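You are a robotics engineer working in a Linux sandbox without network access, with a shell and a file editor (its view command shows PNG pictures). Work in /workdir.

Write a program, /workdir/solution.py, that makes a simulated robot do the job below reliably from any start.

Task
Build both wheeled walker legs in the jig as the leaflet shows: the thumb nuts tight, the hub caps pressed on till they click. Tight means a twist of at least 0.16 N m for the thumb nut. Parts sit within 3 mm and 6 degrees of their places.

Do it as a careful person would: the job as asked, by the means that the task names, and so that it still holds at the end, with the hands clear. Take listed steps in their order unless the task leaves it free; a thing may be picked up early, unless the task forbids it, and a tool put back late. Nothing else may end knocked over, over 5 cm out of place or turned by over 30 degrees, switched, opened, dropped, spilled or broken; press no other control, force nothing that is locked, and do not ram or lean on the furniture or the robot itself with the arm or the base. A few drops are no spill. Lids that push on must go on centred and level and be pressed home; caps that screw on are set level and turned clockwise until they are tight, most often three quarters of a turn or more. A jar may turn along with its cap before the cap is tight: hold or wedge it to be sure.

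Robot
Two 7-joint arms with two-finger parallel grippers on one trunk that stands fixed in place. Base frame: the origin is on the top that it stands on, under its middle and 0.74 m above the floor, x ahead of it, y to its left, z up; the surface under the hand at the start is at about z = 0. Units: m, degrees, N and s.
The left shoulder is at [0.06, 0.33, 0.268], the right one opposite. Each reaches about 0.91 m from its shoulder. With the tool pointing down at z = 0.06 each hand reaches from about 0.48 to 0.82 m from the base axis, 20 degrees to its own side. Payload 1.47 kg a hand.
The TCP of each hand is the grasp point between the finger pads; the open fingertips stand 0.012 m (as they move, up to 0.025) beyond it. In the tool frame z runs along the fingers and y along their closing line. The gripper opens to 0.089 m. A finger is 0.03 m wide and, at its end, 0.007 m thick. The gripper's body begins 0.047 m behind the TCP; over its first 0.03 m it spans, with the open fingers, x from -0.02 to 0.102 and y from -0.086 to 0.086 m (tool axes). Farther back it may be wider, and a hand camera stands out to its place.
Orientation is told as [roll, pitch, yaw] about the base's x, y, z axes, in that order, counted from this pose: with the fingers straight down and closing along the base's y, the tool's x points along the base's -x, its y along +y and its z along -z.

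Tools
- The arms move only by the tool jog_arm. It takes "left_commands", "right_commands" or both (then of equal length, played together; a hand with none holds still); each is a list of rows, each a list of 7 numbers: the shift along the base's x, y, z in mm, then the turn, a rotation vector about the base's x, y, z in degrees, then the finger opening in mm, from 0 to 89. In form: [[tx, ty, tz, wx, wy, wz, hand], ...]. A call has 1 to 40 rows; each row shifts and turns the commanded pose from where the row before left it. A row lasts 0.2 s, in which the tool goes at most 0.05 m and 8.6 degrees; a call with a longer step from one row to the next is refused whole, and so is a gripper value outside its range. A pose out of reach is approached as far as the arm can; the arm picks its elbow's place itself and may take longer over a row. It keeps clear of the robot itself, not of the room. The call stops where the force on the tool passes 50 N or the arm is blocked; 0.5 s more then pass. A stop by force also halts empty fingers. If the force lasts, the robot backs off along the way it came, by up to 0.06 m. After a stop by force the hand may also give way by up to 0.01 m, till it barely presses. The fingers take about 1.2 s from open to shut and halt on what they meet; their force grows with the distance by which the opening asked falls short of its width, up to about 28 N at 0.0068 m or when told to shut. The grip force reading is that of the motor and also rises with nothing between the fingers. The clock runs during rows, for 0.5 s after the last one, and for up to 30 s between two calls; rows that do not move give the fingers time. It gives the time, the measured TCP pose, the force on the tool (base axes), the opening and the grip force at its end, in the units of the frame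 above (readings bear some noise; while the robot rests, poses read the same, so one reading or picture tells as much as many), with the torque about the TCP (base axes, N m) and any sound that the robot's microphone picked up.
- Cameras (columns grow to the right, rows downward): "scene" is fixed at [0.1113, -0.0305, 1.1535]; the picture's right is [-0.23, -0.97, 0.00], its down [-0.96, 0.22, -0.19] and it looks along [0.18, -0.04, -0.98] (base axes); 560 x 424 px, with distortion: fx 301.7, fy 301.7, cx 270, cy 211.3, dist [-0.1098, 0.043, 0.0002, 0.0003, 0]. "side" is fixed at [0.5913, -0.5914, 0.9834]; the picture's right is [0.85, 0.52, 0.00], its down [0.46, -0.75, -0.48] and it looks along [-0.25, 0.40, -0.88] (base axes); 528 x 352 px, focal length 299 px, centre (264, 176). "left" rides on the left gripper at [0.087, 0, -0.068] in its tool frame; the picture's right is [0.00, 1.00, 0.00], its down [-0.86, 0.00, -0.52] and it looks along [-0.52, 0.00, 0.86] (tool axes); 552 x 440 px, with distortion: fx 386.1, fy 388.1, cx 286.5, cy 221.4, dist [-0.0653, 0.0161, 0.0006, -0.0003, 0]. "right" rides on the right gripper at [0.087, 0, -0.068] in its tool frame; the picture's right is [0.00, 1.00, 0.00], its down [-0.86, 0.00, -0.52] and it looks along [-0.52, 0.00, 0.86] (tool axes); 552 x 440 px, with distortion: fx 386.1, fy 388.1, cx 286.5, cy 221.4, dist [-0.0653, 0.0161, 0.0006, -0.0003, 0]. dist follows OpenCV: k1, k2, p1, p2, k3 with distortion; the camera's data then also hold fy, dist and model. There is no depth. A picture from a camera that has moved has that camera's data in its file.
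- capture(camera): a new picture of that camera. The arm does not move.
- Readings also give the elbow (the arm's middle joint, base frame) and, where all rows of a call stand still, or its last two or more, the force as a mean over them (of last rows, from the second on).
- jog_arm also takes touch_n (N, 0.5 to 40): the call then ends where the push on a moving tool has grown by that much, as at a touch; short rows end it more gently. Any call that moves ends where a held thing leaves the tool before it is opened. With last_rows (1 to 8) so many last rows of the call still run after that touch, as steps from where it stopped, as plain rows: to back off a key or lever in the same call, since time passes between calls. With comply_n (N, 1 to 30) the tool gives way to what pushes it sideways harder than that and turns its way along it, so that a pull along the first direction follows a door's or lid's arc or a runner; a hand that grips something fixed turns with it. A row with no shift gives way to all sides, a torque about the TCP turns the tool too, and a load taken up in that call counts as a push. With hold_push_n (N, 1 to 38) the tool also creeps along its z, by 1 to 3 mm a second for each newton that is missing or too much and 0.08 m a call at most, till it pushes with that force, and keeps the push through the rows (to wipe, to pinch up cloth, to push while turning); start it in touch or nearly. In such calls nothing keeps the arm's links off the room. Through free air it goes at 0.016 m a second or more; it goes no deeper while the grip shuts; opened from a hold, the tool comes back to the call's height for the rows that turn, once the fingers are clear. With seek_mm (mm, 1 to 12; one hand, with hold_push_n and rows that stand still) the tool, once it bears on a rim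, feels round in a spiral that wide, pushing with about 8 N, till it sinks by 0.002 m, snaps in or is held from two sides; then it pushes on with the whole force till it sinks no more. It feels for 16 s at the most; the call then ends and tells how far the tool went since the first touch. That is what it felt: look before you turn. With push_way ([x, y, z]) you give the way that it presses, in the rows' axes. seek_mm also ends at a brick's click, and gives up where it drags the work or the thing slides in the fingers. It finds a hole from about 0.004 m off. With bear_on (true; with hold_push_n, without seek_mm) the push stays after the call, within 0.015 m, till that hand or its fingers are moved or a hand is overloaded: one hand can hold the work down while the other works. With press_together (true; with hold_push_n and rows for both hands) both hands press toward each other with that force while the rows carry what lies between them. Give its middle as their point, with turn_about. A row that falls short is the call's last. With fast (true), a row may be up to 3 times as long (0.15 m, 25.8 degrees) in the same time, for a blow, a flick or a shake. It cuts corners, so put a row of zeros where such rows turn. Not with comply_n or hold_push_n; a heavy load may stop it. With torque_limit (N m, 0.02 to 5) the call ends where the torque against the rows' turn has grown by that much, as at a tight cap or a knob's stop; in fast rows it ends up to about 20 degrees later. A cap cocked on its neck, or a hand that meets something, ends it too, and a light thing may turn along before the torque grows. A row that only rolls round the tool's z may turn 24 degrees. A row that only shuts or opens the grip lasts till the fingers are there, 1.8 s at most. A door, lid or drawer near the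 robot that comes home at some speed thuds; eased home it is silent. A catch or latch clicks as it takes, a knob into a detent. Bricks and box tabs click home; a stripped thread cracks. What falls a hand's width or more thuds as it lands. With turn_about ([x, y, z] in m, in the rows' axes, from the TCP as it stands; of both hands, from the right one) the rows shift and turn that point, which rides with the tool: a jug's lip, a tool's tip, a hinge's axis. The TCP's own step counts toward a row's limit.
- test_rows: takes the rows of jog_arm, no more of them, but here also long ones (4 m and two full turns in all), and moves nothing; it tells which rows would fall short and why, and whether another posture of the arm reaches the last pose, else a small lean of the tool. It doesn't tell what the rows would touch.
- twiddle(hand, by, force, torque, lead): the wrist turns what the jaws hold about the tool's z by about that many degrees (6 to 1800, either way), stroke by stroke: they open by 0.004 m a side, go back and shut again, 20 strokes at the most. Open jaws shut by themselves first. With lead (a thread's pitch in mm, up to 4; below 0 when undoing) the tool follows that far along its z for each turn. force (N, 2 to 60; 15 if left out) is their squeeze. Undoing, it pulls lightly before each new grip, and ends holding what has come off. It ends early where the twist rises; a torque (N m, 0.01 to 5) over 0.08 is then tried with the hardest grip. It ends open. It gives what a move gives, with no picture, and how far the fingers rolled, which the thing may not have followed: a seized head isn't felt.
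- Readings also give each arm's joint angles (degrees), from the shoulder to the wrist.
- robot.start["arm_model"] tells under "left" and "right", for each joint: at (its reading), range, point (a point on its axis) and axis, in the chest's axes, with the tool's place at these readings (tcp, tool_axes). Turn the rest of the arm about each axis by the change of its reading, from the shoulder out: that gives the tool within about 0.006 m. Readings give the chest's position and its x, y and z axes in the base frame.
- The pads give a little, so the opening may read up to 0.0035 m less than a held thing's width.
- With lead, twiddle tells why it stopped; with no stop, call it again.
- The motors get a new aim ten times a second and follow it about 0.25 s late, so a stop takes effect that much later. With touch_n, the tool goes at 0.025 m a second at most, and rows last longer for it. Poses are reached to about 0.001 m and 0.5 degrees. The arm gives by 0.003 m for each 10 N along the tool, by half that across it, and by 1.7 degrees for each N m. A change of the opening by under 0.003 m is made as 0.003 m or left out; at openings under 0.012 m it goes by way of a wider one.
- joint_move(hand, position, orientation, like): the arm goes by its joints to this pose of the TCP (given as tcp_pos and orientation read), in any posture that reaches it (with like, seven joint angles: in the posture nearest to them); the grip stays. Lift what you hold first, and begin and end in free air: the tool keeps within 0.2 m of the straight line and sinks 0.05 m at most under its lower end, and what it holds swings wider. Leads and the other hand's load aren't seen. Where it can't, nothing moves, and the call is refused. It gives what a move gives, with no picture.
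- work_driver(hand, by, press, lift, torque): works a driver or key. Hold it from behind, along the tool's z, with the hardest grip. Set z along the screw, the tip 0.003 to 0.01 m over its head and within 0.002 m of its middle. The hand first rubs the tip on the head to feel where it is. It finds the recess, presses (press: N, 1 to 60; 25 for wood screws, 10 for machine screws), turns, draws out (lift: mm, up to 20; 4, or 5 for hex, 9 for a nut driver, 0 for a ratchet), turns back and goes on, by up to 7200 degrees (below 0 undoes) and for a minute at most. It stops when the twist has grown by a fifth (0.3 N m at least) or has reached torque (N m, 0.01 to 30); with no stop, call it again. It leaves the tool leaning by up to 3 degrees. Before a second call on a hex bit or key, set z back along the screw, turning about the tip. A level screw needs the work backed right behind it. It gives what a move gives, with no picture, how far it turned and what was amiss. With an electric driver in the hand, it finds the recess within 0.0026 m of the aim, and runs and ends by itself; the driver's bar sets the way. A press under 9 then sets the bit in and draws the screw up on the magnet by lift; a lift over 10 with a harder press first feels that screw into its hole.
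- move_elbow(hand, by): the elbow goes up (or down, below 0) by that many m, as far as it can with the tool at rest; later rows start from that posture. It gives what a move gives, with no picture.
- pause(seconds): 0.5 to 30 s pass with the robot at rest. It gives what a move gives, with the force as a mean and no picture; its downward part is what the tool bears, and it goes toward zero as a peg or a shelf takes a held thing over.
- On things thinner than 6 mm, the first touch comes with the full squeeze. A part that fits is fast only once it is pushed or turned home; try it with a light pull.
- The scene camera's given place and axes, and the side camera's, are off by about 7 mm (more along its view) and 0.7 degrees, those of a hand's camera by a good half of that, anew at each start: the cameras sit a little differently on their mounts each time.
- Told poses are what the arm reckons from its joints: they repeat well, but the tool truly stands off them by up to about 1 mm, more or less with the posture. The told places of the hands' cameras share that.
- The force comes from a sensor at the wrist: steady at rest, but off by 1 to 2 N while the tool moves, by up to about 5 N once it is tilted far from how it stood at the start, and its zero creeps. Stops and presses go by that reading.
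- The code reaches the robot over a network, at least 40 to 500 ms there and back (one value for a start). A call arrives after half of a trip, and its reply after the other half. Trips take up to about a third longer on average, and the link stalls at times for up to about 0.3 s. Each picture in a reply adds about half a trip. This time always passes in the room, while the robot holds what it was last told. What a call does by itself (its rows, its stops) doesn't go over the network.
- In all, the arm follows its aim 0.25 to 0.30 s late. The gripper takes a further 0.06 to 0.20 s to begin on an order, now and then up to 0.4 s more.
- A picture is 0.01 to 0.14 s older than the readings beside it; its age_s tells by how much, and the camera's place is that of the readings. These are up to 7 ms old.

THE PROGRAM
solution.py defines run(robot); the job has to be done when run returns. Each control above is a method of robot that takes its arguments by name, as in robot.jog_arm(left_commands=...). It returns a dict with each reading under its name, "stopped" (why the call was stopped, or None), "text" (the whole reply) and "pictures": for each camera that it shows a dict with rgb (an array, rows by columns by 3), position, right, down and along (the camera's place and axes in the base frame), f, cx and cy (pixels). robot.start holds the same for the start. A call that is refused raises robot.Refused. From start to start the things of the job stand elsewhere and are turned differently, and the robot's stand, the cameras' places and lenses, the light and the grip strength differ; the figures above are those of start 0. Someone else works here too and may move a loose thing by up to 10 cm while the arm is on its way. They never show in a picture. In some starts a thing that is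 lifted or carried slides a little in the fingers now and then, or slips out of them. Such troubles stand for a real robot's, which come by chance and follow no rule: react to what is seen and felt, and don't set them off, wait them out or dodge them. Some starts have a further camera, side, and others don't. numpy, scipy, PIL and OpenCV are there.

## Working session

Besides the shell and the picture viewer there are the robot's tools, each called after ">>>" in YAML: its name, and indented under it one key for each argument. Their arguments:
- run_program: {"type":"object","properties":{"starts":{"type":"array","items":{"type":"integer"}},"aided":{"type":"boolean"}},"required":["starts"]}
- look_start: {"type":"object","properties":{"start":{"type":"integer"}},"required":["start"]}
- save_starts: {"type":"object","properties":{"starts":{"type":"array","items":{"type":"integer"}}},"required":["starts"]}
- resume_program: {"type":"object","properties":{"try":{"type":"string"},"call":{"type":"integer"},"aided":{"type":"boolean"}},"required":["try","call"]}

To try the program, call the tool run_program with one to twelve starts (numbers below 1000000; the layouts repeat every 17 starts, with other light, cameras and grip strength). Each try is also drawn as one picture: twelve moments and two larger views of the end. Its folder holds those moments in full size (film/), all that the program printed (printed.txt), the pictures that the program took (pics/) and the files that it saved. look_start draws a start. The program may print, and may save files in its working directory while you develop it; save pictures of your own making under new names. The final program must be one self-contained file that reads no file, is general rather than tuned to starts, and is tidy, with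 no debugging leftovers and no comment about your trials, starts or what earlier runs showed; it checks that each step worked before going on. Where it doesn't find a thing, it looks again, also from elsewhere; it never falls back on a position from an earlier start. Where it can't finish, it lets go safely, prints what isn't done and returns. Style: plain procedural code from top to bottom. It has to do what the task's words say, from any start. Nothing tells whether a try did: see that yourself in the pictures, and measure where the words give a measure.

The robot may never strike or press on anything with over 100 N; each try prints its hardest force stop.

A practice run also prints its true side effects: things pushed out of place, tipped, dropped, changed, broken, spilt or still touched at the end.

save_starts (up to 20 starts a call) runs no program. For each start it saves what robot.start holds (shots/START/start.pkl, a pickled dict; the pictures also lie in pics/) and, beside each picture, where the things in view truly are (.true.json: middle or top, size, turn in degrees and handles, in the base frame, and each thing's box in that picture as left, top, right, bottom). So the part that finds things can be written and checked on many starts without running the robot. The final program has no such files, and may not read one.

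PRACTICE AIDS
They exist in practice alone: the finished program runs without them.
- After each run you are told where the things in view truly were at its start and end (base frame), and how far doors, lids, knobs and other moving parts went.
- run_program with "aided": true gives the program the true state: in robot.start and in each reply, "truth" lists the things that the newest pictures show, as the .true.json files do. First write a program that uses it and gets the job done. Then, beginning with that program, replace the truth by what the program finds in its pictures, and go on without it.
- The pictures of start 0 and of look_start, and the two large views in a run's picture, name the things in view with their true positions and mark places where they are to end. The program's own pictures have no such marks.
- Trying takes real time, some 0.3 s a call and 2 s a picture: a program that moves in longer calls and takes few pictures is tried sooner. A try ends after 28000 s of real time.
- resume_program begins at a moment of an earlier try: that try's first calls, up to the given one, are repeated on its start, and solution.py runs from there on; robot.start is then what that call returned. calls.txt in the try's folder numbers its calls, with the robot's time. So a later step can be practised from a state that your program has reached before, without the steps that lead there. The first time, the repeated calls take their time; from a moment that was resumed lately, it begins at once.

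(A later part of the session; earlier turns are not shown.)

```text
[771 t1570 r4241] cap right high [503.05, -245.41, -0.0] 0.0 low [0.16, -0.04, -0.0] m0.88 s1.00 both [0.25, 0.38, -0.66] m0.95 true [0.503, -0.246] z[0.0, 0.026] tilt 0 yaw 164.0
[776 t1579 r4262] gripped 0.0452 27.6 at [0.66, 0.0, 31.26] seen [-0.05, 0.01, -0.0] 1.0
[782 t1591 r4308]    held [-0.03, -0.02, 0.0] 1.0
[782 t1591 r4308] axle [-0.5, 0.25, -1.83] m0.69 s1.00 [224.74, -82.89, 13.83]
[785 t1597 r4326]    approach [-0.02, 0.15, 0.34] [ 0.  0. -0.]
[786 t1601 r4337] entered [-0.52, -0.35, 91.64] [-0.2  0.1  0.3]
[787 t1604 r4354] let go [-0.22, 0.75, 0.54] [-0.3  0.1  0.9]
[792 t1613 r4382]    press [0.76, 0.59, 1.4] [0. 0. 0.] [ 0.1  0.  -0. ] 0.0137
[793 t1614 r4393]    press [0.56, 0.09, 1.2] [-0.5 -0.5  3.9] [-0.   0.1 -0. ] 0.0137
[794 t1616 r4401]    press [0.66, 0.19, 1.1] [-0.4  0.   7.2] [-0.2  0.1  0. ] 0.0137
[795 t1617 r4408]    press [0.56, 0.79, 0.9] [ 0.1 -1.3 12.8] [-0.2  0.3 -0. ] 0.0137
[796 t1618 r4418]    press [0.36, 0.99, 0.6] [ 0.1 -2.5 18.8] [-0.4  0.5  0.1] 0.0137
[797 t1621 r4436]     SOUND ['heard: snap']
[797 t1621 r4436]     jog_arm stopped:  {'heard': 'snap'}
[797 t1621 r4436]    press [0.76, 0.69, -0.9] [-2.4 -3.7 26.6] [-0.3  0.1  0. ] 0.0157
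[798 t1623 r4450]    press [0.66, 0.89, -0.7] [-2.6 -5.3 35.1] [-0.4  0.2  0. ] 0.0112
[799 t1624 r4460]    press [0.56, 1.59, -0.7] [-3.3 -6.7 42.7] [-0.   0.2  0.1] 0.0112
[800 t1628 r4481]     jog_arm stopped: stopped in row 8 (right hand): the held thing left the tool; the commanded pose is now the {}
[800 t1628 r4481] pressed -0.7 False
[804 t1632 r4493] cap in place? [0.48, 1.24, -0.0] 0.0 m0.95 s1.00 true [0.225, -0.082] z[0.083, 0.109] tilt 0 yaw -146.0
[804 t1632 r4493] CHECKPOINT 14
[804 t1632 r4493] ALL DONE
wall end 00:32:11 cpu 102.259460325

start 112: the program ran to its end; ended at 527 s after 336 calls; force stops 0; side effects: walker outer0 is still touched; picture: runs/013_start112/film.png
truly, at the start (base frame, m): walker leg middle [0.23, -0.085, 0.045], turned -90.0 degrees; spacer middle [0.316, 0.355, 0.026], turned -89.0 degrees; ball bearing middle [0.315, 0.413, 0.024], turned -89.0 degrees; walker wheel middle [0.454, 0.465, 0.018], turned 104.0 degrees; ball bearing middle [0.315, 0.471, 0.024], turned -89.0 degrees; walker leg middle [0.229, -0.146, 0.045], turned -92.0 degrees; spacer middle [0.261, -0.272, 0.026], turned -119.0 degrees; ball bearing middle [0.233, -0.322, 0.024], turned -119.0 degrees; walker wheel middle [0.121, 0.452, 0.018], turned -180.0 degrees; ball bearing middle [0.205, -0.373, 0.024], turned -119.0 degrees; thumb nut middle [0.267, 0.274, 0.006], turned 43.0 degrees; hub cap middle [-0.002, 0.232, 0.013], turned -74.0 degrees; thumb nut middle [0.347, -0.037, 0.006], turned -135.0 degrees; hub cap middle [0.049, -0.124, 0.013], turned -112.0 degrees; walker leaflet middle [0.508, 0.08, 0.133], turned -87.0 degrees; right parts board middle [0.233, -0.322, 0.013], turned -119.0 degrees
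truly, at the end (base frame, m): walker leg middle [0.241, 0.018, 0.057], turned -90.0 degrees; spacer middle [0.125, 0.162, 0.046], turned -17.0 degrees; ball bearing middle [0.315, 0.412, 0.024], turned -89.0 degrees; walker wheel middle [0.454, 0.465, 0.018], turned 104.0 degrees; ball bearing middle [0.154, -0.145, 0.286], turned -154.0 degrees; walker leg middle [0.24, 0.162, 0.057], turned -90.0 degrees; spacer middle [0.126, 0.018, 0.046], turned -149.0 degrees; ball bearing middle [0.233, -0.322, 0.024], turned -119.0 degrees; walker wheel middle [0.121, 0.452, 0.018], turned -180.0 degrees; ball bearing middle [0.205, -0.373, 0.024], turned -119.0 degrees; thumb nut middle [0.267, 0.274, 0.006], turned 43.0 degrees; hub cap middle [-0.002, 0.232, 0.013], turned -74.0 degrees; thumb nut middle [0.347, -0.037, 0.006], turned -135.0 degrees; hub cap middle [0.049, -0.124, 0.013], turned -112.0 degrees; right parts board middle [0.233, -0.322, 0.013], turned -119.0 degrees
REFUSED left [ 89. -44. -32. 153.  96. -27. -55.]
[283 t470 r1111] REFUSED left [ 73. -35. -24. 151. 105. -22.  15.]
[284 t470 r1112] REFUSED left [ 73. -35. -24. 151. 105. -22.  15.]
[285 t470 r1112] REFUSED left [ 73. -35. -24. 151. 105. -22.  15.]
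[287 t474 r1121] REFUSED left [ 24. -34.  16. 151. -92. -35.  14.]
[295 t485 r1155]    held [2.07, 0.03, 0.0] 0.87
[298 t490 r1173] REFUSED left [ 28. -11.  30. 131. -83.  -1.  52.]
[299 t490 r1174] REFUSED left [ 28. -11.  30. 131. -83.  -1.  52.]
[300 t490 r1174] REFUSED left [ 28. -11.  30. 131. -83.  -1.  52.]
[301 t490 r1177] REFUSED left [ 17. -11.  45. 133. -85.  -1. -14.]
[302 t490 r1178] REFUSED left [ 17. -11.  45. 133. -85.  -1. -14.]
[303 t490 r1179] REFUSED left [ 17. -11.  45. 133. -85.  -1. -14.]
[305 t494 r1189] REFUSED left [ 69.  -9.  -1. 131. -53.  17. 112.]
[306 t494 r1190] REFUSED left [ 67. -10.  -0. 131. -53.  17. 112.]
[307 t494 r1191] REFUSED left [ 67. -10.  -0. 131. -53.  17. 112.]
[308 t494 r1194] REFUSED left [ 71.   5. -16. 117. -40.  22.  28.]
[309 t494 r1195] REFUSED left [ 71.   5. -16. 117. -40.  22.  28.]
[310 t494 r1196] REFUSED left [ 71.   5. -16. 117. -40.  22.  28.]
[312 t500 r1206] REFUSED left [ 11.  44.  83. 106. -46.  74. 118.]
[314 t504 r1214] REFUSED left [ 11.  44.  83. 106. -46.  74. 118.]
[315 t504 r1215] REFUSED left [ 11.  44.  83. 106. -46.  74. 118.]
[317 t511 r1236] REFUSED left [ 44.  16.  25.  95. -65.  30.  20.]
[320 t515 r1250] REFUSED left [ 44.  16.  25.  95. -65.  30.  20.]
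[322 t518 r1259] REFUSED left [ 44.  11.  20.  93. -54.  27.  35.]
[323 t518 r1263] REFUSED left [  63.   55.  -20.   44. -164.  -83.   39.]
[324 t518 r1264] REFUSED left [  63.   55.  -20.   44. -164.  -83.   39.]
[325 t518 r1266] REFUSED left [  63.   55.  -20.   44. -164.  -83.   39.]
[328 t524 r1281] REFUSED left [-11. -23.  72. 122. -42.  20. -28.]
[329 t524 r1282] REFUSED left [-11. -23.  72. 122. -42.  20. -28.]
[330 t524 r1283] REFUSED left [-11. -23.  72. 122. -42.  20. -28.]
[331 t524 r1286] REFUSED left [ 16. -23.  45. 135. -40.  19.  49.]
[332 t524 r1287] REFUSED left [ 16. -23.  45. 135. -40.  19.  49.]
[333 t524 r1288] REFUSED left [ 16. -23.  45. 135. -40.  19.  49.]
[334 t524 r1290] REFUSED left [ 77. -12. -17. 133. -55.  16.  27.]
[335 t524 r1291] REFUSED left [ 77. -12. -17. 133. -55.  16.  27.]
[336 t524 r1292] REFUSED left [ 77. -12. -17. 133. -55.  16.  27.]
[336 t524 r1292] STUCK there is no free place to set a bearing down
wall end 23:39:27 cpu 61.904654998

start 113: the program ran to its end; ended at 1127 s after 605 calls; force stops 0; side effects: none; picture: runs/013_start113/film.png
truly, at the start (base frame, m): walker leg middle [0.176, -0.157, 0.045], turned 78.0 degrees; spacer middle [0.4, 0.297, 0.026], turned -95.0 degrees; ball bearing middle [0.405, 0.354, 0.024], turned -95.0 degrees; walker wheel middle [0.214, 0.426, 0.018], turned -143.0 degrees; ball bearing middle [0.409, 0.412, 0.024], turned -95.0 degrees; walker leg middle [0.264, -0.246, 0.045], turned -95.0 degrees; spacer middle [0.331, -0.369, 0.026], turned -99.0 degrees; ball bearing middle [0.322, -0.426, 0.024], turned -99.0 degrees; walker wheel middle [0.415, 0.164, 0.018], turned -141.0 degrees; ball bearing middle [0.313, -0.484, 0.024], turned -99.0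 degrees; thumb nut middle [0.569, 0.276, 0.006], turned 9.0 degrees; hub cap middle [0.174, 0.158, 0.013], turned 136.0 degrees; thumb nut middle [0.458, -0.24, 0.006], turned 81.0 degrees; hub cap middle [0.469, -0.495, 0.013], turned 119.0 degrees; walker leaflet middle [0.624, -0.066, 0.133], turned -92.0 degrees; right parts board middle [0.322, -0.426, 0.013], turned -99.0 degrees
truly, at the end (base frame, m): walker leg middle [0.582, 0.44, 0.045], turned 50.0 degrees; spacer middle [0.4, 0.297, 0.026], turned -95.0 degrees; ball bearing middle [0.405, 0.354, 0.024], turned -95.0 degrees; walker wheel middle [0.214, 0.426, 0.018], turned -143.0 degrees; ball bearing middle [0.409, 0.412, 0.024], turned -95.0 degrees; walker leg middle [0.222, -0.221, 0.045], turned 70.0 degrees; spacer middle [0.331, -0.369, 0.026], turned -99.0 degrees; ball bearing middle [0.322, -0.426, 0.024], turned -99.0 degrees; walker wheel middle [0.415, 0.164, 0.018], turned -141.0 degrees; ball bearing middle [0.313, -0.484, 0.024], turned -99.0 degrees; thumb nut middle [0.569, 0.276, 0.006], turned 9.0 degrees; hub cap middle [0.174, 0.158, 0.013], turned 136.0 degrees; thumb nut middle [0.458, -0.24, 0.006], turned 81.0 degrees; hub cap middle [0.469, -0.495, 0.013], turned 119.0 degrees; right parts board middle [0.322, -0.426, 0.013], turned -99.0 degrees; walker leaflet middle [0.624, -0.066, 0.133], turned -92.0 degrees
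251.81, -220.48, -0.0] 180.31 low [0.02, 0.09, -0.0] m0.99 s0.80 both [0.05, 0.06, -0.11] m1.00 true [0.253, -0.22] z[0.0, 0.09] tilt 0 yaw 90.0
[497 t922 r2048] gripped 0.025 19.2 at [9.76, 0.0, 29.38] seen [0.7, -0.24, -0.21] 0.76
[502 t932 r2064]    held [0.3, -0.2, -0.2] 0.84 [0.  0.8 0. ]
[505 t938 r2071] leg down [-0.45, 0.22, 11.32] [-0.1  0.4 -1.8] [-0.07, 0.01, 0.01]
[508 t940 r2075]    held [0.1, -0.23, -0.13] 0.83 [-0.    0.45  0.  ]
[511 t946 r2084] leg down [-0.39, -0.21, 5.69] [-0.6  0.5 -1.8] [-0.12, -0.09, 0.03]
[514 t949 r2088]    held [0.67, -0.3, -0.78] 0.74 [-0.    2.71 -0.  ]
[517 t955 r2095] leg down [-0.32, -0.57, 10.0] [ 0.1  0.4 -1.6] [-0.11, 0.01, 0.04]
[523 t975 r2137] put aside leg [281.23, -219.94, 0.0] foot [281.51, -220.27, -0.14]
[532 t988 r2160] leg left high [280.85, -220.96, -0.0] 20.2 low [0.19, 0.06, 0.0] m1.00 s0.80 both [0.12, 0.04, -0.08] m0.99 true [0.282, -0.221] z[0.0, 0.09] tilt 0 yaw -70.0
[537 t996 r2173] gripped 0.025 19.5 at [10.0, -0.0, 29.67] seen [0.56, -0.15, -0.15] 0.76
[542 t1004 r2190]    held [0.36, -0.13, -0.14] 0.86 [-0.    0.46  0.  ]
[545 t1010 r2202] leg down [-0.51, -0.47, 8.19] [ 0.   0.5 -1.7] [-0.14, 0.01, 0.04]
[548 t1012 r2207]    held [0.42, -0.06, -0.5] 0.85 [-0.    1.85  0.  ]
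[551 t1018 r2217] leg down [-1.1, -0.45, 9.5] [ 0.   0.6 -1.6] [-0.12, 0.0, 0.02]
[554 t1020 r2223]    held [0.27, -0.05, -0.27] 0.86 [-0.    0.91  0.  ]
[557 t1026 r2234] leg down [-0.39, 0.39, 8.3] [ 0.   0.9 -1.7] [-0.13, 0.01, 0.0]
[563 t1048 r2283] put aside leg [311.23, -219.94, 0.0] foot [311.83, -220.37, -0.33]
[572 t1061 r2307] leg left high [312.17, -220.14, -0.0] 200.35 low [0.06, -0.27, -0.0] m0.97 s0.80 both [0.12, -0.14, -0.27] m0.99 true [0.313, -0.22] z[0.0, 0.09] tilt 0 yaw 110.0
[577 t1069 r2321] gripped 0.025 18.9 at [10.17, 0.0, 30.96] seen [0.69, 0.03, -0.5] 0.78
[582 t1078 r2343]    held [0.23, 0.01, -0.49] 0.86 [ 0.    0.66 -0.  ]
[585 t1084 r2353] leg down [-0.51, -0.06, 11.45] [ 0.2  0.8 -1.4] [-0.12, 0.06, -0.01]
[588 t1086 r2360]    held [-0.02, -0.14, -0.11] 0.86 [ 0.    0.28 -0.  ]
[591 t1093 r2375] leg down [-1.44, 0.61, 5.32] [-0.7  0.6 -1.1] [-0.12, -0.03, 0.07]
[594 t1095 r2381]    held [0.68, -0.26, -0.64] 0.78 [ 0.    2.48 -0.  ]
[597 t1101 r2392] leg down [0.13, -0.66, 11.67] [-0.5  0.7 -1.3] [-0.07, -0.06, 0.02]
[603 t1123 r2440] put aside leg [221.23, -219.94, 0.0] foot [220.86, -220.2, 0.07]
[605 t1127 r2445] STUCK a leg could not be fitted
wall end 23:58:03 cpu 121.183809127

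start 115: the program ran to its end; ended at 422 s after 260 calls; force stops 0; side effects: none; picture: runs/013_start115/film.png
truly, at the start (base frame, m): walker leg middle [0.342, -0.238, 0.045], turned -96.0 degrees; spacer middle [0.355, 0.182, 0.026], turned -100.0 degrees; ball bearing middle [0.364, 0.239, 0.024], turned -100.0 degrees; walker wheel middle [0.196, 0.369, 0.018], turned -168.0 degrees; ball bearing middle [0.374, 0.296, 0.024], turned -100.0 degrees; walker leg middle [0.33, -0.3, 0.045], turned -90.0 degrees; spacer middle [0.476, -0.382, 0.026], turned -129.0 degrees; ball bearing middle [0.44, -0.427, 0.024], turned -129.0 degrees; walker wheel middle [0.529, 0.407, 0.018], turned -143.0 degrees; ball bearing middle [0.403, -0.473, 0.024], turned -129.0 degrees; thumb nut middle [0.087, 0.221, 0.006], turned -174.0 degrees; hub cap middle [0.527, 0.243, 0.013], turned 172.0 degrees; thumb nut middle [0.244, -0.416, 0.006], turned -159.0 degrees; hub cap middle [0.321, -0.539, 0.013], turned -173.0 degrees; right parts board middle [0.44, -0.427, 0.013], turned -129.0 degrees; walker leaflet middle [0.618, -0.054, 0.133], turned -93.0 degrees
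truly, at the end (base frame, m): walker leg middle [0.402, -0.248, 0.045], turned 111.0 degrees; spacer middle [0.355, 0.182, 0.026], turned -100.0 degrees; ball bearing middle [0.364, 0.239, 0.024], turned -100.0 degrees; walker wheel middle [0.196, 0.369, 0.018], turned -168.0 degrees; ball bearing middle [0.374, 0.296, 0.024], turned -100.0 degrees; walker leg middle [0.341, 0.012, 0.057], turned -90.0 degrees; spacer middle [0.476, -0.382, 0.026], turned -129.0 degrees; ball bearing middle [0.44, -0.427, 0.024], turned -129.0 degrees; walker wheel middle [0.529, 0.407, 0.018], turned -143.0 degrees; ball bearing middle [0.403, -0.473, 0.024], turned -129.0 degrees; thumb nut middle [0.087, 0.221, 0.006], turned -174.0 degrees; hub cap middle [0.527, 0.243, 0.013], turned 172.0 degrees; thumb nut middle [0.244, -0.416, 0.006], turned -159.0 degrees; hub cap middle [0.321, -0.539, 0.013], turned -173.0 degrees; right parts board middle [0.44, -0.427, 0.013], turned -129.0 degrees; left parts board middle [0.364, 0.239, 0.013], turned -100.0 degrees
[0.19, 0.05, 2.96] [ 0.2  0.3 -0.1] [-0.01, -0.1, 0.02]
[155 t269 r568]    held [0.69, 0.19, -0.96] 0.79 [ 0.    3.34 -0.  ]
[158 t276 r585] leg down [0.51, 0.35, 2.79] [0.  0.2 0.6] [-0.02, -0.01, -0.03]
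[161 t278 r592]    held [0.47, 0.01, -1.02] 0.79 [ 0.    2.65 -0.  ]
[164 t285 r603] leg down [-0.48, 0.89, 3.06] [-0.4 -0.2 -0.2] [-0.03, -0.04, -0.04]
[170 t304 r650] put aside leg [339.37, -271.01, 0.0] foot [339.25, -271.82, 2.7]
[179 t316 r673] leg right high [339.37, -271.01, 0.0] 20.0 low [-4.52, -1.7, -0.0] m1.00 s0.80 both [-4.65, -1.76, -0.38] m0.82 true [0.402, -0.248] z[0.0, 0.09] tilt 0 yaw 111.0
[187 t326 r694] leg right high [339.37, -271.01, 0.0] 20.0 low [-4.43, -1.71, -0.0] m1.00 s0.80 both [-4.58, -1.79, -0.44] m0.85 true [0.402, -0.248] z[0.0, 0.09] tilt 0 yaw 111.0
[195 t337 r715] leg right high [339.37, -271.01, 0.0] 20.0 low [-4.47, -1.49, -0.0] m1.00 s0.80 both [-4.63, -1.58, -0.43] m0.78 true [0.402, -0.248] z[0.0, 0.09] tilt 0 yaw 111.0
[203 t347 r739] leg right high [339.37, -271.01, 0.0] 20.0 low [-4.65, -1.64, -0.0] m1.00 s0.80 both [-4.81, -1.71, -0.47] m0.80 true [0.402, -0.248] z[0.0, 0.09] tilt 0 yaw 111.0
[211 t358 r762] leg right high [339.37, -271.01, 0.0] 20.0 low [-4.38, -1.75, -0.0] m1.00 s0.80 both [-4.54, -1.83, -0.42] m0.84 true [0.402, -0.248] z[0.0, 0.09] tilt 0 yaw 111.0
[219 t368 r785] leg right high [339.37, -271.01, 0.0] 20.0 low [-4.47, -1.67, -0.0] m1.00 s0.80 both [-4.63, -1.76, -0.49] m0.80 true [0.402, -0.248] z[0.0, 0.09] tilt 0 yaw 111.0
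[227 t378 r807] leg right high [339.37, -271.01, 0.0] 20.0 low [-4.42, -1.64, -0.0] m0.99 s0.80 both [-4.62, -1.71, -0.54] m0.85 true [0.402, -0.248] z[0.0, 0.09] tilt 0 yaw 111.0
[235 t389 r826] leg right high [339.37, -271.01, 0.0] 20.0 low [-4.63, -1.64, -0.0] m1.00 s0.80 both [-4.79, -1.71, -0.47] m0.83 true [0.402, -0.248] z[0.0, 0.09] tilt 0 yaw 111.0
[243 t399 r848] leg right high [339.37, -271.01, 0.0] 20.0 low [-4.37, -1.7, -0.0] m1.00 s0.80 both [-4.55, -1.75, -0.45] m0.88 true [0.402, -0.248] z[0.0, 0.09] tilt 0 yaw 111.0
[251 t410 r870] leg right high [339.37, -271.01, 0.0] 20.0 low [-4.39, -1.72, -0.0] m1.00 s0.80 both [-4.55, -1.77, -0.41] m0.85 true [0.402, -0.248] z[0.0, 0.09] tilt 0 yaw 111.0
[259 t420 r892] leg right high [339.37, -271.01, 0.0] 20.0 low [-4.15, -1.49, -0.0] m1.00 s0.80 both [-4.45, -1.61, -0.75] m0.83 true [0.402, -0.248] z[0.0, 0.09] tilt 0 yaw 111.0
[260 t422 r896] STUCK a leg could not be fitted
wall end 23:32:31 cpu 66.796849026

start 116: the program ran to its end; ended at 980 s after 614 calls; force stops 0; side effects: none; picture: runs/013_start116/film.png
truly, at the start (base frame, m): walker leg middle [0.344, -0.279, 0.045], turned -93.0 degrees; spacer middle [0.422, 0.17, 0.026], turned -93.0 degrees; ball bearing middle [0.426, 0.228, 0.024], turned -93.0 degrees; walker wheel middle [0.207, 0.243, 0.018], turned 56.0 degrees; ball bearing middle [0.429, 0.285, 0.024], turned -93.0 degrees; walker leg middle [0.265, -0.463, 0.045], turned -177.0 degrees; spacer middle [0.43, -0.354, 0.026], turned -118.0 degrees; ball bearing middle [0.403, -0.405, 0.024], turned -118.0 degrees; walker wheel middle [0.588, 0.299, 0.018], turned 145.0 degrees; ball bearing middle [0.376, -0.457, 0.024], turned -118.0 degrees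; thumb nut middle [0.379, 0.1, 0.006], turned -49.0 degrees; hub cap middle [0.346, 0.416, 0.013], turned 40.0 degrees; thumb nut middle [0.591, -0.398, 0.006], turned 128.0 degrees; hub cap middle [0.526, -0.418, 0.013], turned -107.0 degrees; walker leaflet middle [0.668, -0.117, 0.133], turned -92.0 degrees; right parts board middle [0.403, -0.405, 0.013], turned -118.0 degrees
truly, at the end (base frame, m): walker leg middle [0.391, 0.011, 0.057], turned -90.0 degrees; walker wheel middle [0.276, 0.01, 0.071], turned 27.0 degrees; walker leg middle [0.391, -0.131, 0.057], turned -90.0 degrees; walker wheel middle [0.276, -0.131, 0.071], turned 75.0 degrees; ball bearing middle [0.276, -0.131, 0.086], turned -86.0 degrees; thumb nut middle [0.276, -0.131, 0.097], turned -61.0 degrees; hub cap middle [0.276, 0.01, 0.096], turned -33.0 degrees; thumb nut middle [0.276, 0.011, 0.097], turned -104.0 degrees; hub cap middle [0.276, -0.131, 0.096], turned -63.0 degrees; left parts board middle [0.426, 0.228, 0.013], turned -93.0 degrees; right parts board middle [0.403, -0.405, 0.013], turned -118.0 degrees; walker leaflet middle [0.668, -0.117, 0.133], turned -92.0 degrees
5, -0.2] [-4.5  3.2 23.6] [ 0.3  0.2 -0. ] 0.0135
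[567 t919 r2517]    press [-3.01, -0.15, -0.9] [-8.2  5.1 30.3] [ 0.1 -0.   0.4] 0.0
[568 t921 r2526]    press [1.09, -1.55, -2.0] [-8.5  6.8 40.1] [0.4 0.1 0.1] 0.0201
[569 t922 r2532]    press [1.39, -1.55, -0.8] [-6.7  4.5 42.7] [0.3 0.3 0.2] 0.0099
[570 t924 r2546]     jog_arm stopped: stopped in row 9 (left hand): the held thing left the tool; the commanded pose is now the  {}
[570 t924 r2546] pressed -0.8 False
[574 t927 r2552] cap in place? [1.47, -1.53, 0.0] 0.0 m0.82 s1.00 true [0.276, 0.01] z[0.083, 0.109] tilt 0 yaw -33.0
[574 t927 r2552] CHECKPOINT 13
[574 t927 r2552] ===== 13 ('cap', 0.083, -0.072)
[580 t934 r2564] cap right high [525.99, -418.12, -0.0] -0.0 low [0.13, 0.24, -0.0] m0.78 s1.00 both [0.56, 0.74, -1.3] m0.93 true [0.526, -0.418] z[0.0, 0.026] tilt 0 yaw -107.0
[585 t941 r2578] gripped 0.0455 26.9 at [-0.76, -0.0, 31.41] seen [-0.3, 0.12, -0.0] 0.91
[591 t950 r2598]    held [-0.01, 0.11, 0.0] 0.69
[591 t950 r2598] axle [-0.14, -0.93, -3.23] m0.85 s1.00 [275.11, -131.71, 15.23]
[594 t953 r2606]    approach [0.23, -0.39, 0.49] [0.08 0.12 0.1 ]
[595 t957 r2614] entered [-0.2, 0.06, 91.29] [ 0.  -0.3  1. ]
[596 t959 r2622] let go [0.43, 0.71, 2.59] [ 0.  -0.1  1.6]
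[601 t966 r2635]    press [0.09, -0.39, 1.3] [0. 0. 0.] [ 0.  -0.2 -0. ] 0.0132
[602 t967 r2640]    press [0.29, -0.19, 1.1] [-1.4 -1.1  4.3] [-0.2  0.3  0. ] 0.0135
[603 t968 r2644]    press [0.29, 0.51, 1.0] [-0.9 -2.6  8.1] [-0.   0.2 -0. ] 0.0135
[604 t969 r2649]    press [0.59, 0.51, 0.8] [-2.6 -2.2 13.8] [-0.1  0.1  0. ] 0.0135
[605 t970 r2653]     SOUND ['heard: snap']
[605 t970 r2653]     jog_arm stopped:  {'heard': 'snap'}
[605 t970 r2653]    press [0.29, 0.11, -0.3] [-2.9 -3.7 18.2] [-0.1  0.2  0. ] 0.0135
[606 t971 r2660]    press [0.49, 0.51, -0.6] [-5.2 -3.3 26.6] [-0.2  0.1  0. ] 0.0083
[607 t972 r2665]    press [0.39, 0.51, -0.9] [-6.5 -6.2 36.7] [-0.2  0.3  0. ] 0.0092
[608 t974 r2670]    press [0.49, 0.51, -1.1] [-6.9 -5.7 41.8] [-0.1 -0.  -0. ] 0.0092
[609 t974 r2676]    press [0.49, 0.41, -1.1] [-8.  -4.8 45.7] [-0.2  0.1  0. ] 0.0092
[610 t977 r2691]     jog_arm stopped: stopped in row 9 (right hand): the held thing left the tool; the commanded pose is now the {}
[610 t977 r2691] pressed -1.1 False
[614 t980 r2698] cap in place? [1.14, 0.72, 0.0] 0.0 m0.83 s1.00 true [0.276, -0.131] z[0.083, 0.109] tilt 0 yaw -63.0
[614 t980 r2698] CHECKPOINT 14
[614 t980 r2698] ALL DONE
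wall end 00:02:52 cpu 60.24352595
```

```bash
cd /workdir; grep -h "stroke\|tighten\|nut in place\|NOT IN" -A0 runs/013_start104/printed.txt | cut -c1-150 | head -32; grep -h "  \[.*true" runs/013_start104/printed.txt | cut -c1-120 | head -12; grep -c "NOT IN PLACE" runs/013_*/printed.txt | tr '\n' ' '; grep -h SOUND runs/013_*/printed.txt | sed 's/.*SOUND//' | sort | uniq -c
```

```text
[440 t686 r1906]    stroke 190 False [0.33, 0.42, 6.23] [-0.3  1.4  3.3] [0.19, 0.04, 0.03] 0.0252 [  47.7    0.5   12.   134.6    0.    45.1 -150.5]
--
[444 t699 r1945]    stroke 300 False [1.13, -0.38, -1.47] [ 2.4 -0.5  1.9] [0.13, 0.06, 0.02] 0.0248 [  39.6    1.4   20.1  135.2   -0.8   43.3 -149.5
--
[448 t711 r1978]    stroke 300 False [-0.27, 0.12, -1.97] [0.2 0.6 2.9] [0.16, 0.07, 0.03] 0.0248 [  34.5    1.2   25.4  135.6   -0.7   43.  -149.7]
--
[452 t722 r2011]    stroke 310 False [0.23, -0.18, -1.27] [ 0.3 -0.3  3. ] [0.16, 0.07, 0.03] 0.0252 [  31.     1.5   29.   135.1   -1.4   43.7 -159.2
--
[456 t734 r2054]    stroke 300 False [-0.47, 0.22, -1.97] [ 0.7 -0.4  0.1] [0.1, 0.08, 0.0] 0.0256 [  29.2    1.3   30.6  135.5   -0.7   43.1 -149.6]
--
[460 t747 r2093]    stroke 310 False [0.23, -0.18, -1.07] [ 0.4 -1.1  0.1] [0.09, 0.05, 0.02] 0.026 [  27.9    1.6   32.   135.    -1.3   43.8 -159.1]
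--
[464 t758 r2135]    stroke 300 False [-0.37, 0.12, -1.07] [0.1 0.4 2.8] [0.15, 0.11, 0.03] 0.026 [  27.4    1.4   32.6  135.3   -1.4   43.5 -149.1]
--
[468 t768 r2178]    stroke 300 True [-0.17, 0.42, -1.47] [ 0.6 -0.9  0.1] [0.16, 0.08, -0.04] 0.0252 [ 29.6   1.5  30.2 135.2  -1.1  43.7  16.2]
--
[472 t775 r2209]    tighten twist 0.21 [-0.07, -0.28, 0.73] [ 0.3 -0.9  0.1] [0.15, 0.07, 0.21] 0.026 [0.0, -0.2, -118.8]
[473 t776 r2214]    tighten twist 0.13 [-0.07, -0.28, 0.73] [ 0.7 -0.9  0.2] [0.14, 0.12, 0.13] 0.0256 [0.0, -0.2, -123.9]
[474 t777 r2219]    tighten twist 0.09 [-0.07, -0.28, 0.73] [ 0.5 -0.7  0.1] [0.11, 0.1, 0.09] 0.0252 [0.0, -0.2, -128.9]
[475 t778 r2224]    tighten twist 0.27 [0.03, -0.08, 0.73] [ 0.4 -0.9  0.1] [0.14, 0.08, 0.27] 0.0252 [0.0, -0.2, -133.6]
--
[482 t785 r2243] nut in place? [-0.29, 0.05, 0.0] -0.0 m0.63 s1.00 true [0.275, -0.039] z[0.091, 0.103] tilt 0 yaw -57.0
--
[507 t821 r2332]    stroke 210 False [-0.69, 0.17, 8.08] [-3.1  0.2 -1.6] [-0.01, -0.06, 0.04] 0.0256 [ 37.5 -35.   -3.1 165.5  -2.5  49.5 156.5]
--
[511 t832 r2384]    stroke 320 False [0.01, 0.17, -0.62] [-3.8  1.2  1.8] [0.01, -0.08, 0.04] 0.026 [ 37.1 -33.7  -3.3 166.3  -2.   47.1 156.1]
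--
[515 t844 r2444]    stroke 320 False [0.31, -0.13, -1.22] [-3.4  0.4  1.5] [0.03, -0.04, 0.04] 0.0252 [ 38.  -33.2  -4.  166.1  -2.9  47.2 157.2]
--
[519 t856 r2496]    stroke 320 False [0.21, 0.17, -2.32] [-0.4  0.5  0.5] [-0.08, -0.08, 0.04] 0.0256 [ 38.3 -33.4  -4.3 166.4  -3.3  46.7 157.1]
--
[523 t868 r2553]    stroke 320 False [0.01, -0.03, -1.02] [0.  0.2 0.3] [0.01, -0.06, 0.02] 0.026 [ 38.3 -33.5  -4.3 166.2  -3.2  47.3 157.2]
[442 t688 r1912]     [0.21, 0.05, 0.04] true [0.276, -0.039] z[0.097, 0.11] tilt 0 yaw 105.0
[446 t700 r1949]     [0.12, 0.05, 0.02] true [0.275, -0.039] z[0.096, 0.109] tilt 0 yaw 165.0
[450 t712 r1982]     [0.12, 0.09, 0.02] true [0.275, -0.039] z[0.095, 0.108] tilt 0 yaw -135.0
[454 t723 r2016]     [0.14, 0.08, 0.02] true [0.275, -0.039] z[0.094, 0.107] tilt 0 yaw -85.0
[458 t736 r2059]     [0.11, 0.06, -0.02] true [0.274, -0.039] z[0.093, 0.106] tilt 0 yaw -25.0
[462 t748 r2098]     [0.13, 0.08, -0.02] true [0.275, -0.039] z[0.092, 0.105] tilt 0 yaw 25.0
[466 t759 r2141]     [0.13, 0.14, 0.03] true [0.274, -0.039] z[0.091, 0.104] tilt 0 yaw 84.0
[470 t770 r2186]     [0.16, 0.11, 0.0] true [0.275, -0.039] z[0.091, 0.103] tilt 0 yaw -56.0
[477 t779 r2231]     [0.13, 0.1, 0.27] true [0.275, -0.039] z[0.091, 0.103] tilt 0 yaw -57.0
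[509 t822 r2340]     [0.01, -0.05, 0.04] true [0.276, -0.181] z[0.098, 0.111] tilt 1 yaw 20.0
[513 t833 r2391]     [0.01, -0.09, 0.04] true [0.276, -0.182] z[0.097, 0.109] tilt 0 yaw 60.0
[517 t846 r2453]     [0.0, -0.07, 0.04] true [0.276, -0.183] z[0.096, 0.108] tilt 0 yaw 102.0
runs/013_start102/printed.txt:0 runs/013_start103/printed.txt:0 runs/013_start104/printed.txt:0 runs/013_start105/printed.txt:0 runs/013_start107/printed.txt:0 runs/013_start108/printed.txt:0 runs/013_start109/printed.txt:0 runs/013_start111/printed.txt:0 runs/013_start112/printed.txt:0 runs/013_start113/printed.txt:0 runs/013_start115/printed.txt:0 runs/013_start116/printed.txt:0       8  ['heard: snap']
      1  ['heard: thud']
```

```bash
cd /workdir && python3 - <<'E'
import re,glob
for r in (104,109,111,116):
    L=open(f'runs/013_start{r}/printed.txt').read().splitlines()
    out=[]
    for l in L:
        if 'stroke' in l:
            m=re.search(r'stroke (\d+) (\w+) \[.*?\] \[.*?\] \[.*?, .*?, (.*?)\]',l); out.append(f"S{m[1]}{'!' if m[2]=='True' else ''}({m[3]})")
        elif 'tighten' in l: out.append('T'+re.search(r'twist (\S+)',l)[1])
        elif re.search(r'\]\s+\[.*\] true',l) and 'high' not in l and 'place' not in l and out: out.append('y'+l.split('yaw')[1].strip()+'/z'+l.split('z[')[1][2:5])
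        elif 'nut in place' in l: print(r,' '.join(out)); out=[]
E
grep -h "stopped" runs/013_start1{04,09,11,16}/printed.txt | sed 's/.*jog_arm stopped://' | sed 's/row [0-9]*//' | cut -c1-110 | sort | uniq -c; grep -n "torque_limit" runs/013_start104/calls.txt | sed -n '8,9p' | cut -c1-400
```

```text
104 S190(0.03) y105.0/z097 S300(0.02) y165.0/z096 S300(0.03) y-135.0/z095 S310(0.03) y-85.0/z094 S300(0.0) y-25.0/z093 S310(0.02) y25.0/z092 S300(0.03) y84.0/z091 S300!(-0.04) y-56.0/z091 T0.21 T0.13 T0.09 T0.27 y-57.0/z091
104 S210(0.04) y20.0/z098 S320(0.04) y60.0/z097 S320(0.04) y102.0/z096 S320(0.04) y140.0/z094 S320(0.02) y180.0/z093 S320(0.03) y-139.0/z092 S320(0.04) y-101.0/z091 S320!(-0.01) y154.0/z091 T0.07 T0.09 T0.16 T0.24 y134.0/z091
109 S200(0.03) y-136.0/z097 S310(0.01) y-86.0/z096 S310(0.03) y-37.0/z095 S310(0.01) y13.0/z094 S310(0.03) y64.0/z093 S310(0.0) y113.0/z092 S310(0.02) y164.0/z091 S310!(-0.12) y85.0/z091 T0.19 T0.22 T0.28 y72.0/z091
109 S130(0.03) y-173.0/z098 S320(0.02) y-133.0/z097 S320(0.02) y-93.0/z095 S320(0.03) y-53.0/z094 S320(0.02) y-13.0/z093 S320(0.02) y28.0/z092 S320(0.03) y67.0/z091 S320!(-0.02) y-12.0/z091 T0.06 T0.12 T0.18 T0.22 T0.28 y-36.0/z091
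111 S190(0.05) y130.0/z097 S310(0.05) y-180.0/z096 S310(0.02) y-130.0/z095 S310(0.03) y-80.0/z094 S310(0.02) y-30.0/z093 S310(0.05) y19.0/z092 S310(0.05) y69.0/z091 S310!(-0.08) y-17.0/z091 T0.12 T0.17 T0.23 T0.22 T0.14 T0.05 T0.19 T0.27 y-36.0/z091
111 S190(0.01) y158.0/z097 S310(-0.02) y-152.0/z096 S310(-0.01) y-102.0/z095 S320(-0.01) y-62.0/z094 S320(0.01) y-23.0/z093 S320(0.01) y17.0/z092 S320(0.01) y57.0/z091 S310!(-0.11) y11.0/z091 T0.14 T0.19 T0.24 y-3.0/z091
116 S120(0.03) y128.0/z098 S310(0.0) y-179.0/z097 S310(0.03) y-129.0/z095 S310(0.03) y-81.0/z094 S310(0.02) y-28.0/z093 S310(0.02) y22.0/z092 S310(0.02) y67.0/z091 S310!(-0.16) y-94.0/z091 T0.18 T0.25 y-104.0/z091
116 S120(0.03) y172.0/z098 S320(0.02) y-148.0/z097 S320(0.02) y-108.0/z095 S320(0.03) y-68.0/z094 S320(0.02) y-29.0/z093 S320(0.03) y12.0/z092 S320(0.02) y54.0/z091 S320!(-0.18) y-56.0/z091 T0.29 y-61.0/z091
      8   {'heard': 'snap'}
      5  stopped in  (left hand): the held thing left the tool; the commanded pose is now the  {}
      4  stopped in  (left hand): the torque grew by the amount asked; the commanded pose is n {}
      1  stopped in  (right hand): the force on the tool passed its limit at 50 N (the reading {}
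      1  stopped in  (right hand): the force on the tool passed its limit at 54 N (the reading {}
      5  stopped in  (right hand): the held thing left the tool; the commanded pose is now the {}
      3  stopped in  (right hand): the torque grew by the amount asked; the commanded pose is  {}
      1  stopped in  (right hand): the torque grew by the amount asked; the commanded pose is {}
```

```bash
cd /workdir; ls; wc -l src/*.py; cat build.sh
```

```text
__pycache__
build.sh
dev
pics
runs
shots
solution.py
src
src_old_1830
src_old_2320
start0
  101 src/a_head.py
  443 src/b_arm.py
  204 src/c_vision.py
  302 src/d_find.py
  542 src/e_job.py
    7 src/x_exp.py
   23 src/x_test.py
   89 src/z_dev.py
 1711 total
#!/bin/sh
# usage: build.sh [job files...]
cd /workdir; cat src/a_head.py src/b_arm.py src/c_vision.py src/d_find.py "$@" > solution.py; python3 -m py_compile solution.py
```

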